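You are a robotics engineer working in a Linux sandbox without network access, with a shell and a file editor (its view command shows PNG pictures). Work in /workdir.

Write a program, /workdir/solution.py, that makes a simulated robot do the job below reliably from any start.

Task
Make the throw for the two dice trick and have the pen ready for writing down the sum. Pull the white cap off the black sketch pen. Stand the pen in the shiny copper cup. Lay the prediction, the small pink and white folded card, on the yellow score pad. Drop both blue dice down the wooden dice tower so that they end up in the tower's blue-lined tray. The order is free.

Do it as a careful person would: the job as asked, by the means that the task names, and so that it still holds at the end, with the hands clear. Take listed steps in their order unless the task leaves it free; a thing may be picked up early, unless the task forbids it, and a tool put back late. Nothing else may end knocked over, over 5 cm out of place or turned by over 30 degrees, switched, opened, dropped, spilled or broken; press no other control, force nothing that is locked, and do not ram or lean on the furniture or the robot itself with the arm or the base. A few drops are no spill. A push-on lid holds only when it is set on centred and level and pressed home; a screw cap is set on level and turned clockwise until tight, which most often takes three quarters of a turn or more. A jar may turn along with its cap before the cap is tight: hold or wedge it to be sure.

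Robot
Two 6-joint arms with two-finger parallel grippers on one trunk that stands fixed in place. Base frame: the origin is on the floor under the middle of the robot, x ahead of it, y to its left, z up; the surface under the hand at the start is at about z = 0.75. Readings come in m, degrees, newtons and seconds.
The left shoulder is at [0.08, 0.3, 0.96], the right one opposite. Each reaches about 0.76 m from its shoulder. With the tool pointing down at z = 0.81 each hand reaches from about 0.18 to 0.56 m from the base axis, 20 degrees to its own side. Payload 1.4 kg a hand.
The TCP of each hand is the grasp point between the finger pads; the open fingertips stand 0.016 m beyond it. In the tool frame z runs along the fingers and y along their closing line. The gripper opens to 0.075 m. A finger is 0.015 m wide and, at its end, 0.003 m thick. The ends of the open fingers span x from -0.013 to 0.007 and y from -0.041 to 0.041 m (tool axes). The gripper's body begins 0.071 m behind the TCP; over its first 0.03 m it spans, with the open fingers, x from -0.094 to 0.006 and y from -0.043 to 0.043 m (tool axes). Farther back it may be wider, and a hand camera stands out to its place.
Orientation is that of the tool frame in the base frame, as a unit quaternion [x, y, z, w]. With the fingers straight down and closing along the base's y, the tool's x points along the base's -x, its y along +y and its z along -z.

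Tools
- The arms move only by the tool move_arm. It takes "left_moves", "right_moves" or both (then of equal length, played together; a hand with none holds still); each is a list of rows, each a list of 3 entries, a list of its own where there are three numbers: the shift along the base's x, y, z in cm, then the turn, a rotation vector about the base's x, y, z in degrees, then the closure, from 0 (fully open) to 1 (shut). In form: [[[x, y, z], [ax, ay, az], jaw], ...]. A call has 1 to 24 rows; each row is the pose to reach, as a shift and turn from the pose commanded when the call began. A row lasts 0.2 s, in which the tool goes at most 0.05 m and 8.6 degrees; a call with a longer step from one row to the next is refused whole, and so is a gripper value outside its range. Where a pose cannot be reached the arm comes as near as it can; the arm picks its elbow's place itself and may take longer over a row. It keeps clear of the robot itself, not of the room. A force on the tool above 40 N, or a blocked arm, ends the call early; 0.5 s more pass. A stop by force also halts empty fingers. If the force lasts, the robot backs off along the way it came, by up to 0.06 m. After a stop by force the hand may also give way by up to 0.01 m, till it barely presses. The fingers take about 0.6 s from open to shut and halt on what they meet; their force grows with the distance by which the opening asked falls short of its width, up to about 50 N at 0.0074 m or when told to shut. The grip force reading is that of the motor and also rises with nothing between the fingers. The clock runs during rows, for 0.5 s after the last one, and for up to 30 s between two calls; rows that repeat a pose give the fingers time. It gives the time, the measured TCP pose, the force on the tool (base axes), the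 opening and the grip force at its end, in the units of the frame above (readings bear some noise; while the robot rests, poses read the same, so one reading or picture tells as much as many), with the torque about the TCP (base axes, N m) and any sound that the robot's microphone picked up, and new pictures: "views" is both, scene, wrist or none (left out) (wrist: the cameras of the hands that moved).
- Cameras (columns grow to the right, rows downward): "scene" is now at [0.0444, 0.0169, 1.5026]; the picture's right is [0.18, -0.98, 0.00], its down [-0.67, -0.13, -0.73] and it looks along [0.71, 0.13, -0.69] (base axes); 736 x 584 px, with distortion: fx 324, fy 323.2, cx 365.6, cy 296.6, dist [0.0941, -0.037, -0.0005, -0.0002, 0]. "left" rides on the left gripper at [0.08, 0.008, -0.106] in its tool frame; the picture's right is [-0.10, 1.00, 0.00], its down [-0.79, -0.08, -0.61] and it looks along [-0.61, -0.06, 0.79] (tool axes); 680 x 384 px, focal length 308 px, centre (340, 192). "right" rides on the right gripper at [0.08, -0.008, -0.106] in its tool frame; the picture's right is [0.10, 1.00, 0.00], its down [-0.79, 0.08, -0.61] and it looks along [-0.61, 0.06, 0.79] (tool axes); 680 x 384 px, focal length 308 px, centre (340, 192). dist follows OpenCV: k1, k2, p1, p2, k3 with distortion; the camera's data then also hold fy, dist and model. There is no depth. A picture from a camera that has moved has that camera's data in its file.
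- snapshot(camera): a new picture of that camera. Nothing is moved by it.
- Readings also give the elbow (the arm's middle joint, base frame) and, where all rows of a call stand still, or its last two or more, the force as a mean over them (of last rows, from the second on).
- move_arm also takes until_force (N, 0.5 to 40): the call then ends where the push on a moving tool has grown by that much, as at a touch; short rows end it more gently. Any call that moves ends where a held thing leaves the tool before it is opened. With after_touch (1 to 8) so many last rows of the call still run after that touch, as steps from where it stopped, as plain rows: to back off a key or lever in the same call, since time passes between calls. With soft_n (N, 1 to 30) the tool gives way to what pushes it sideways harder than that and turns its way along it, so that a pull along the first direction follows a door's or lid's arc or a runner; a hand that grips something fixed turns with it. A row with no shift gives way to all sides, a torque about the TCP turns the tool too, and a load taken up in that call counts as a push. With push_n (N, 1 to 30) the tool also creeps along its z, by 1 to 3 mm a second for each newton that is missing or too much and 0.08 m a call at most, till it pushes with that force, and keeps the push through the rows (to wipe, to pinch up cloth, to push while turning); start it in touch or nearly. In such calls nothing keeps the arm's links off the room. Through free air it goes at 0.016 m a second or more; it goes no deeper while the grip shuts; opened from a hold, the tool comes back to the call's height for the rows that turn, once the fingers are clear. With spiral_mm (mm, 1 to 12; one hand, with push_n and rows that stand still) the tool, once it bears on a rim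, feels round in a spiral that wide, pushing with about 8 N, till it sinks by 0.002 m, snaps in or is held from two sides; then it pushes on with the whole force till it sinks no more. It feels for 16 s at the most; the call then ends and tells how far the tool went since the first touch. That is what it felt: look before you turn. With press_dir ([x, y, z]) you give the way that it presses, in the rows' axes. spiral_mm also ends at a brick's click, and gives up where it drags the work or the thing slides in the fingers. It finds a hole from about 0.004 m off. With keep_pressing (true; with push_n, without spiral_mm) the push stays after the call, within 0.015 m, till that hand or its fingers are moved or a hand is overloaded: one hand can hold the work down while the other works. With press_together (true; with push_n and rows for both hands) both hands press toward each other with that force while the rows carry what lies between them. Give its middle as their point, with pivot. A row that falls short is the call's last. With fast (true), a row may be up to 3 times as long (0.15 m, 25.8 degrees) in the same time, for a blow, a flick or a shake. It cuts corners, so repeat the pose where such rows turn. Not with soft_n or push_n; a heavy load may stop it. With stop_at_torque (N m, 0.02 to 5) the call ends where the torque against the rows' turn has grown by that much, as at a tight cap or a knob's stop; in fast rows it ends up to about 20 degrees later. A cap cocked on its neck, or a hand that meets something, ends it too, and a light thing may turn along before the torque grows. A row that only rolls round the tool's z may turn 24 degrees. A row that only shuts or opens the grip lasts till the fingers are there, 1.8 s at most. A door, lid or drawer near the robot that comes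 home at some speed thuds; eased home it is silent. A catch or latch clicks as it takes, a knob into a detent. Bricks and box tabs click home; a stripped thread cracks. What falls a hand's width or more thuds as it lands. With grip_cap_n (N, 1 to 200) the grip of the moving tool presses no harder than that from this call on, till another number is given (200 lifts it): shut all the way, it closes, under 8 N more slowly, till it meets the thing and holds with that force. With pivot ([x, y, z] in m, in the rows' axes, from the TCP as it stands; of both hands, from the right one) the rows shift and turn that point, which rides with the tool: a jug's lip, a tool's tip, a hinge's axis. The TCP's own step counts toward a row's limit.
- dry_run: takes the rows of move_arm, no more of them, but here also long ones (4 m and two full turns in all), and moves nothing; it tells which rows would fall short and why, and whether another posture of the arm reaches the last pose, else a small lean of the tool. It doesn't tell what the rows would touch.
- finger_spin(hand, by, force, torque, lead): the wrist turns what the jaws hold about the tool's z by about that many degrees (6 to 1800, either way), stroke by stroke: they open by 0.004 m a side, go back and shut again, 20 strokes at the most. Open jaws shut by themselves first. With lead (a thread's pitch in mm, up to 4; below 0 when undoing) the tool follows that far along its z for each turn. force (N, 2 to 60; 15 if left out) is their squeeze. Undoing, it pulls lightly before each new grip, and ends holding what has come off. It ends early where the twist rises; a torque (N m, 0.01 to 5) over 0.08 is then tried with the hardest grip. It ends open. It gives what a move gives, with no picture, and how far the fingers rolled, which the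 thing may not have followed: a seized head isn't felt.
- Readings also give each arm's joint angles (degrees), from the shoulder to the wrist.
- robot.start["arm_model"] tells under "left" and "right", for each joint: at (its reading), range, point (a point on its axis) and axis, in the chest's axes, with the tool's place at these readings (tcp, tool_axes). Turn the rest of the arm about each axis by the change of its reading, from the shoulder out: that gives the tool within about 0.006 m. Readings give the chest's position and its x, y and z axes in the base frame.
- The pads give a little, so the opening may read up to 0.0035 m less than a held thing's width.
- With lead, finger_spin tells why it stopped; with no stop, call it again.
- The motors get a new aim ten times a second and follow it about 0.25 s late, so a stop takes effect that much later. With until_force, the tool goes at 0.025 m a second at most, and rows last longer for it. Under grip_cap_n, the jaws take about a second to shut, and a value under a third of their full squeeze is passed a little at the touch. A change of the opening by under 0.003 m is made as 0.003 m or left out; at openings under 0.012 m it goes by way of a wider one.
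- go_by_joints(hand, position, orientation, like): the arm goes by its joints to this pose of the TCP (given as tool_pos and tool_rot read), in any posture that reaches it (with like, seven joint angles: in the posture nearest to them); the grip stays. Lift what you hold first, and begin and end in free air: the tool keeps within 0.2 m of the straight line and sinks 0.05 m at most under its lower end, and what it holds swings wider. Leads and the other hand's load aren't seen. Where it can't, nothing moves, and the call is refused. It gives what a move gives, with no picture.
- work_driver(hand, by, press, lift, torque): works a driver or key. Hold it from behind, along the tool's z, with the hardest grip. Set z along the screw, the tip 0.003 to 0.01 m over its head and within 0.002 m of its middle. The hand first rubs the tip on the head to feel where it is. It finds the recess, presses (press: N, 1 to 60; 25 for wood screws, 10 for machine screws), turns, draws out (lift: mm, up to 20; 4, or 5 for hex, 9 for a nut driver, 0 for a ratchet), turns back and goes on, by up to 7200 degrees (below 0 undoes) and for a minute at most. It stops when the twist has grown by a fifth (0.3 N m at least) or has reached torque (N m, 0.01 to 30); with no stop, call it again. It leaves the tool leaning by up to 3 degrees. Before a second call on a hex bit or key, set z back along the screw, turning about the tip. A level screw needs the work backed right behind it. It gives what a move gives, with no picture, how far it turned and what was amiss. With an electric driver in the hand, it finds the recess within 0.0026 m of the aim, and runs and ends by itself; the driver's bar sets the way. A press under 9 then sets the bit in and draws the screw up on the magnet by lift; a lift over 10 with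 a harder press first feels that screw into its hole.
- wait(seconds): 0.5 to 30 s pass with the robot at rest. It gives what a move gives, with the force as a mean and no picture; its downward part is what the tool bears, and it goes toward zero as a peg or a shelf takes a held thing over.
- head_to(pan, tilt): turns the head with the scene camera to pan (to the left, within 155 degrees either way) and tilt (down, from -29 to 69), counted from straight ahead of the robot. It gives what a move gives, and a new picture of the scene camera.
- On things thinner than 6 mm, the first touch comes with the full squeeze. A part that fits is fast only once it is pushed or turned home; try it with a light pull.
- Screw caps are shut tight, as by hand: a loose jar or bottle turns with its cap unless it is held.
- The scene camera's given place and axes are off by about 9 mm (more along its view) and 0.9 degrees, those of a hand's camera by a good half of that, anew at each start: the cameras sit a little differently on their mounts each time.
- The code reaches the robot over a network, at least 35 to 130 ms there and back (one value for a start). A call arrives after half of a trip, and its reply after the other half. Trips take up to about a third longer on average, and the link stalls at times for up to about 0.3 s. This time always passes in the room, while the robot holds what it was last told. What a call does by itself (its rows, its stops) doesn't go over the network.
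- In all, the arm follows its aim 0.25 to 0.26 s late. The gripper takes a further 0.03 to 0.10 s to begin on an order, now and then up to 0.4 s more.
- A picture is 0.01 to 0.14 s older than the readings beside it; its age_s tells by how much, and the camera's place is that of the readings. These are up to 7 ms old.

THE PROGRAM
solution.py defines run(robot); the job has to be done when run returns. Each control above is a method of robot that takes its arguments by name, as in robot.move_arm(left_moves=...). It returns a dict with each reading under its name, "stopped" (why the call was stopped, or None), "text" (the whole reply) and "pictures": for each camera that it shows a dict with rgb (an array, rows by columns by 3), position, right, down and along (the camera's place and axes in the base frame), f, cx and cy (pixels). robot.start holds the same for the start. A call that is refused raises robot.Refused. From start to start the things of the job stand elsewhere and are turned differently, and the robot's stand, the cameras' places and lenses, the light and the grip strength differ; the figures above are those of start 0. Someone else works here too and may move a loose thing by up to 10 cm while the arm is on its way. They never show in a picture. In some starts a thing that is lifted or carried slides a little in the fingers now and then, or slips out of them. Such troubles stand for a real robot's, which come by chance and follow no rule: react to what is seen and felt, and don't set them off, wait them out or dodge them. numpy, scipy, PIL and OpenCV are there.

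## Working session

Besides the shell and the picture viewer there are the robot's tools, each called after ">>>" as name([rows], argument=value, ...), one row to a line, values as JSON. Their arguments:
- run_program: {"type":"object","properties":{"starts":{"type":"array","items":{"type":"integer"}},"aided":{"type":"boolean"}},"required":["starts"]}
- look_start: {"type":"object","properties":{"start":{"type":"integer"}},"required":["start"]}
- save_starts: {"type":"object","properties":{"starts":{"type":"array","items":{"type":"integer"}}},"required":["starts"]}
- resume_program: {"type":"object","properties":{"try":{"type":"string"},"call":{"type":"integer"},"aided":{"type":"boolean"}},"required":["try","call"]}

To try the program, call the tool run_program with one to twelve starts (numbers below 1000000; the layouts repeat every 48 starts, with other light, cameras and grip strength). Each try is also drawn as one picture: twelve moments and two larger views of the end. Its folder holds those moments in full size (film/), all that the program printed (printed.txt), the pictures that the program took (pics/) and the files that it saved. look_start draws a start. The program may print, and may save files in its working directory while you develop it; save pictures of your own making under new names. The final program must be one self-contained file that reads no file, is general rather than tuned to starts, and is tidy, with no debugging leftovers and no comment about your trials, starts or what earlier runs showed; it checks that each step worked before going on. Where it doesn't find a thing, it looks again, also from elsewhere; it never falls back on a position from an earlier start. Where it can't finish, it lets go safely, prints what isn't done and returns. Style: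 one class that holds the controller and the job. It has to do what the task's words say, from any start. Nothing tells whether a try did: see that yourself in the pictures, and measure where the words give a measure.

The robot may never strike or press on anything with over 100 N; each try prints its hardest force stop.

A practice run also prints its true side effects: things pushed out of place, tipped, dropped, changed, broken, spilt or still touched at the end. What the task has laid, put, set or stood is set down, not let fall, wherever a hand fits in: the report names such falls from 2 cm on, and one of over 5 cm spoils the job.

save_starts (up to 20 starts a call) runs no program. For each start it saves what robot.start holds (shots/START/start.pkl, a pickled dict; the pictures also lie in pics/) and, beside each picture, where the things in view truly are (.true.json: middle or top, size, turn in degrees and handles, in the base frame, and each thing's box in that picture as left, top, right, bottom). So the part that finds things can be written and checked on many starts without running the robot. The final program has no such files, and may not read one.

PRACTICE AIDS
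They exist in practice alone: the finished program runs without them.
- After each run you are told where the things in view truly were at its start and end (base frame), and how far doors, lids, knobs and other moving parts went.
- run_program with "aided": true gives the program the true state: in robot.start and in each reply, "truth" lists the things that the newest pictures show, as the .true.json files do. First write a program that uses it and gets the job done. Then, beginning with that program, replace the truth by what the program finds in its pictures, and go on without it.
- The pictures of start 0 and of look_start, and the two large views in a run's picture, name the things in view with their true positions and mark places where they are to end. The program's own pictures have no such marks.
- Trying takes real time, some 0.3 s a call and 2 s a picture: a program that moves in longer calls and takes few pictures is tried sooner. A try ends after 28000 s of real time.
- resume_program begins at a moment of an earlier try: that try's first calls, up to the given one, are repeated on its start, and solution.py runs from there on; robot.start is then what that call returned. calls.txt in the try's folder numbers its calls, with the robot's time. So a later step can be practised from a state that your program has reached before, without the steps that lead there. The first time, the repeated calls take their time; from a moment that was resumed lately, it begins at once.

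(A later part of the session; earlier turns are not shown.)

View /workdir/view/a.png

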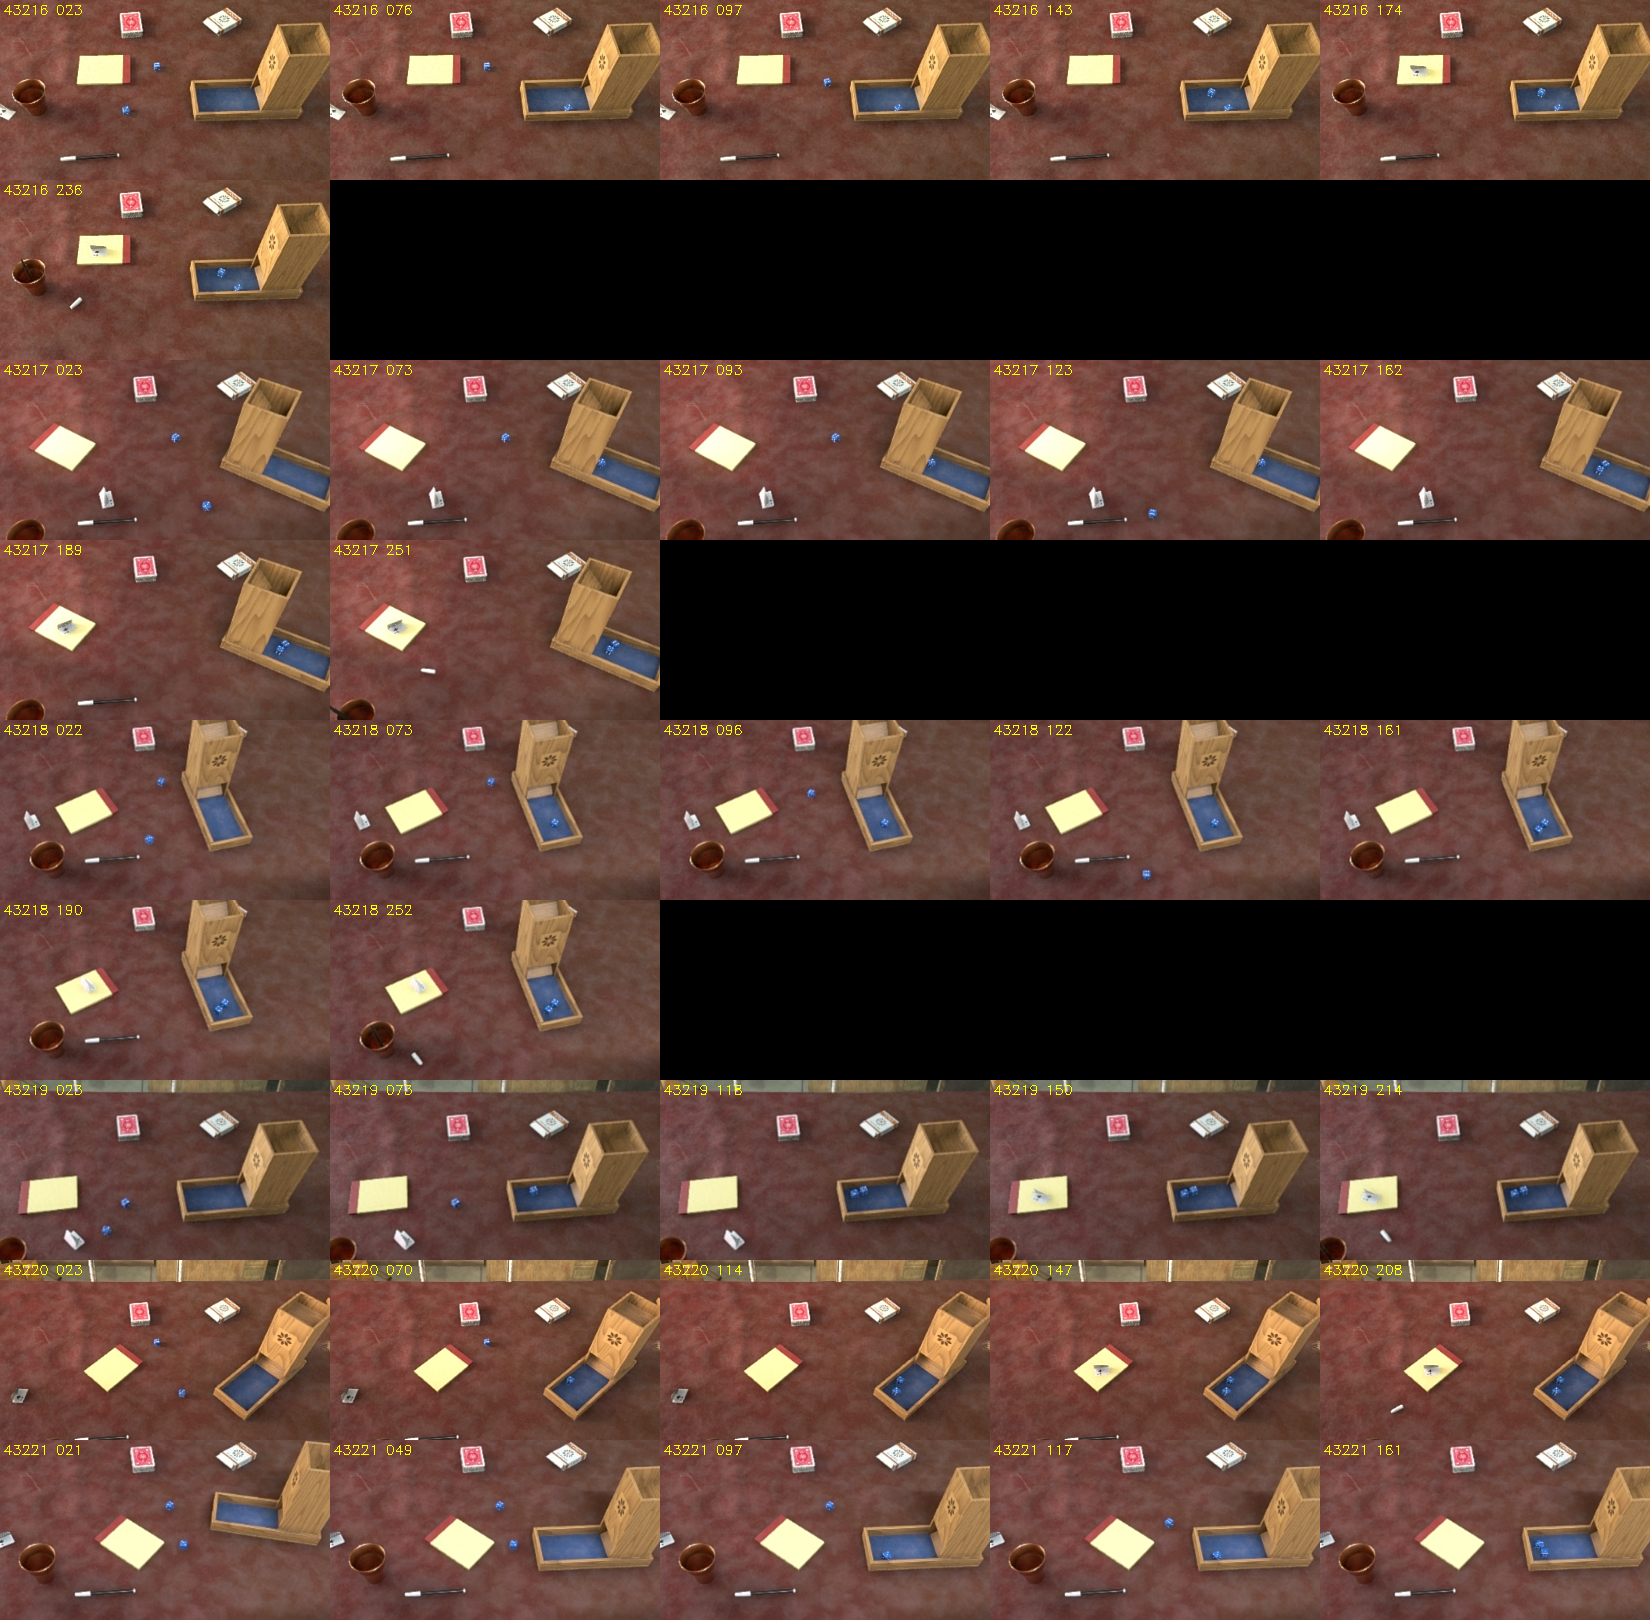

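View /workdir/view/b.png

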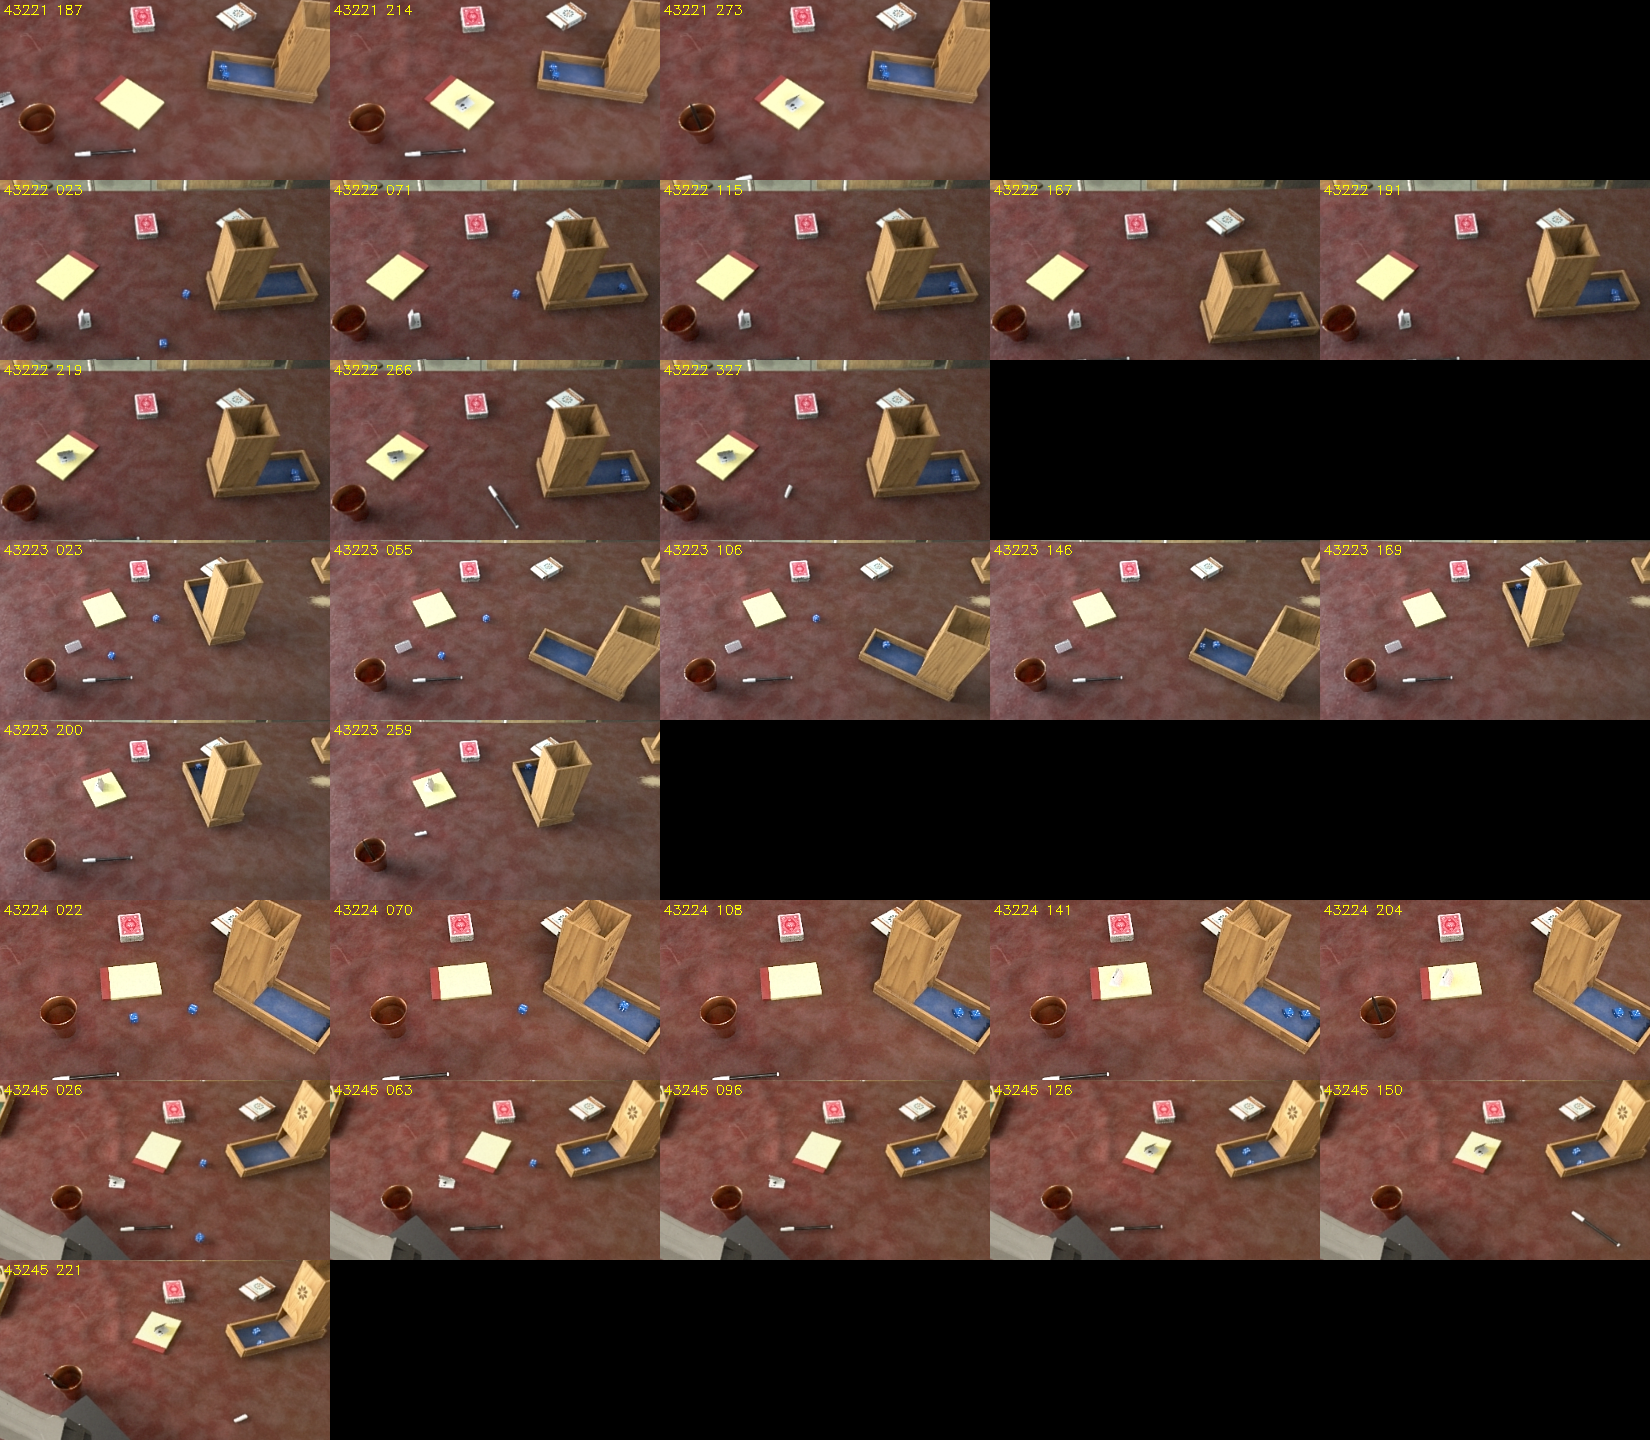

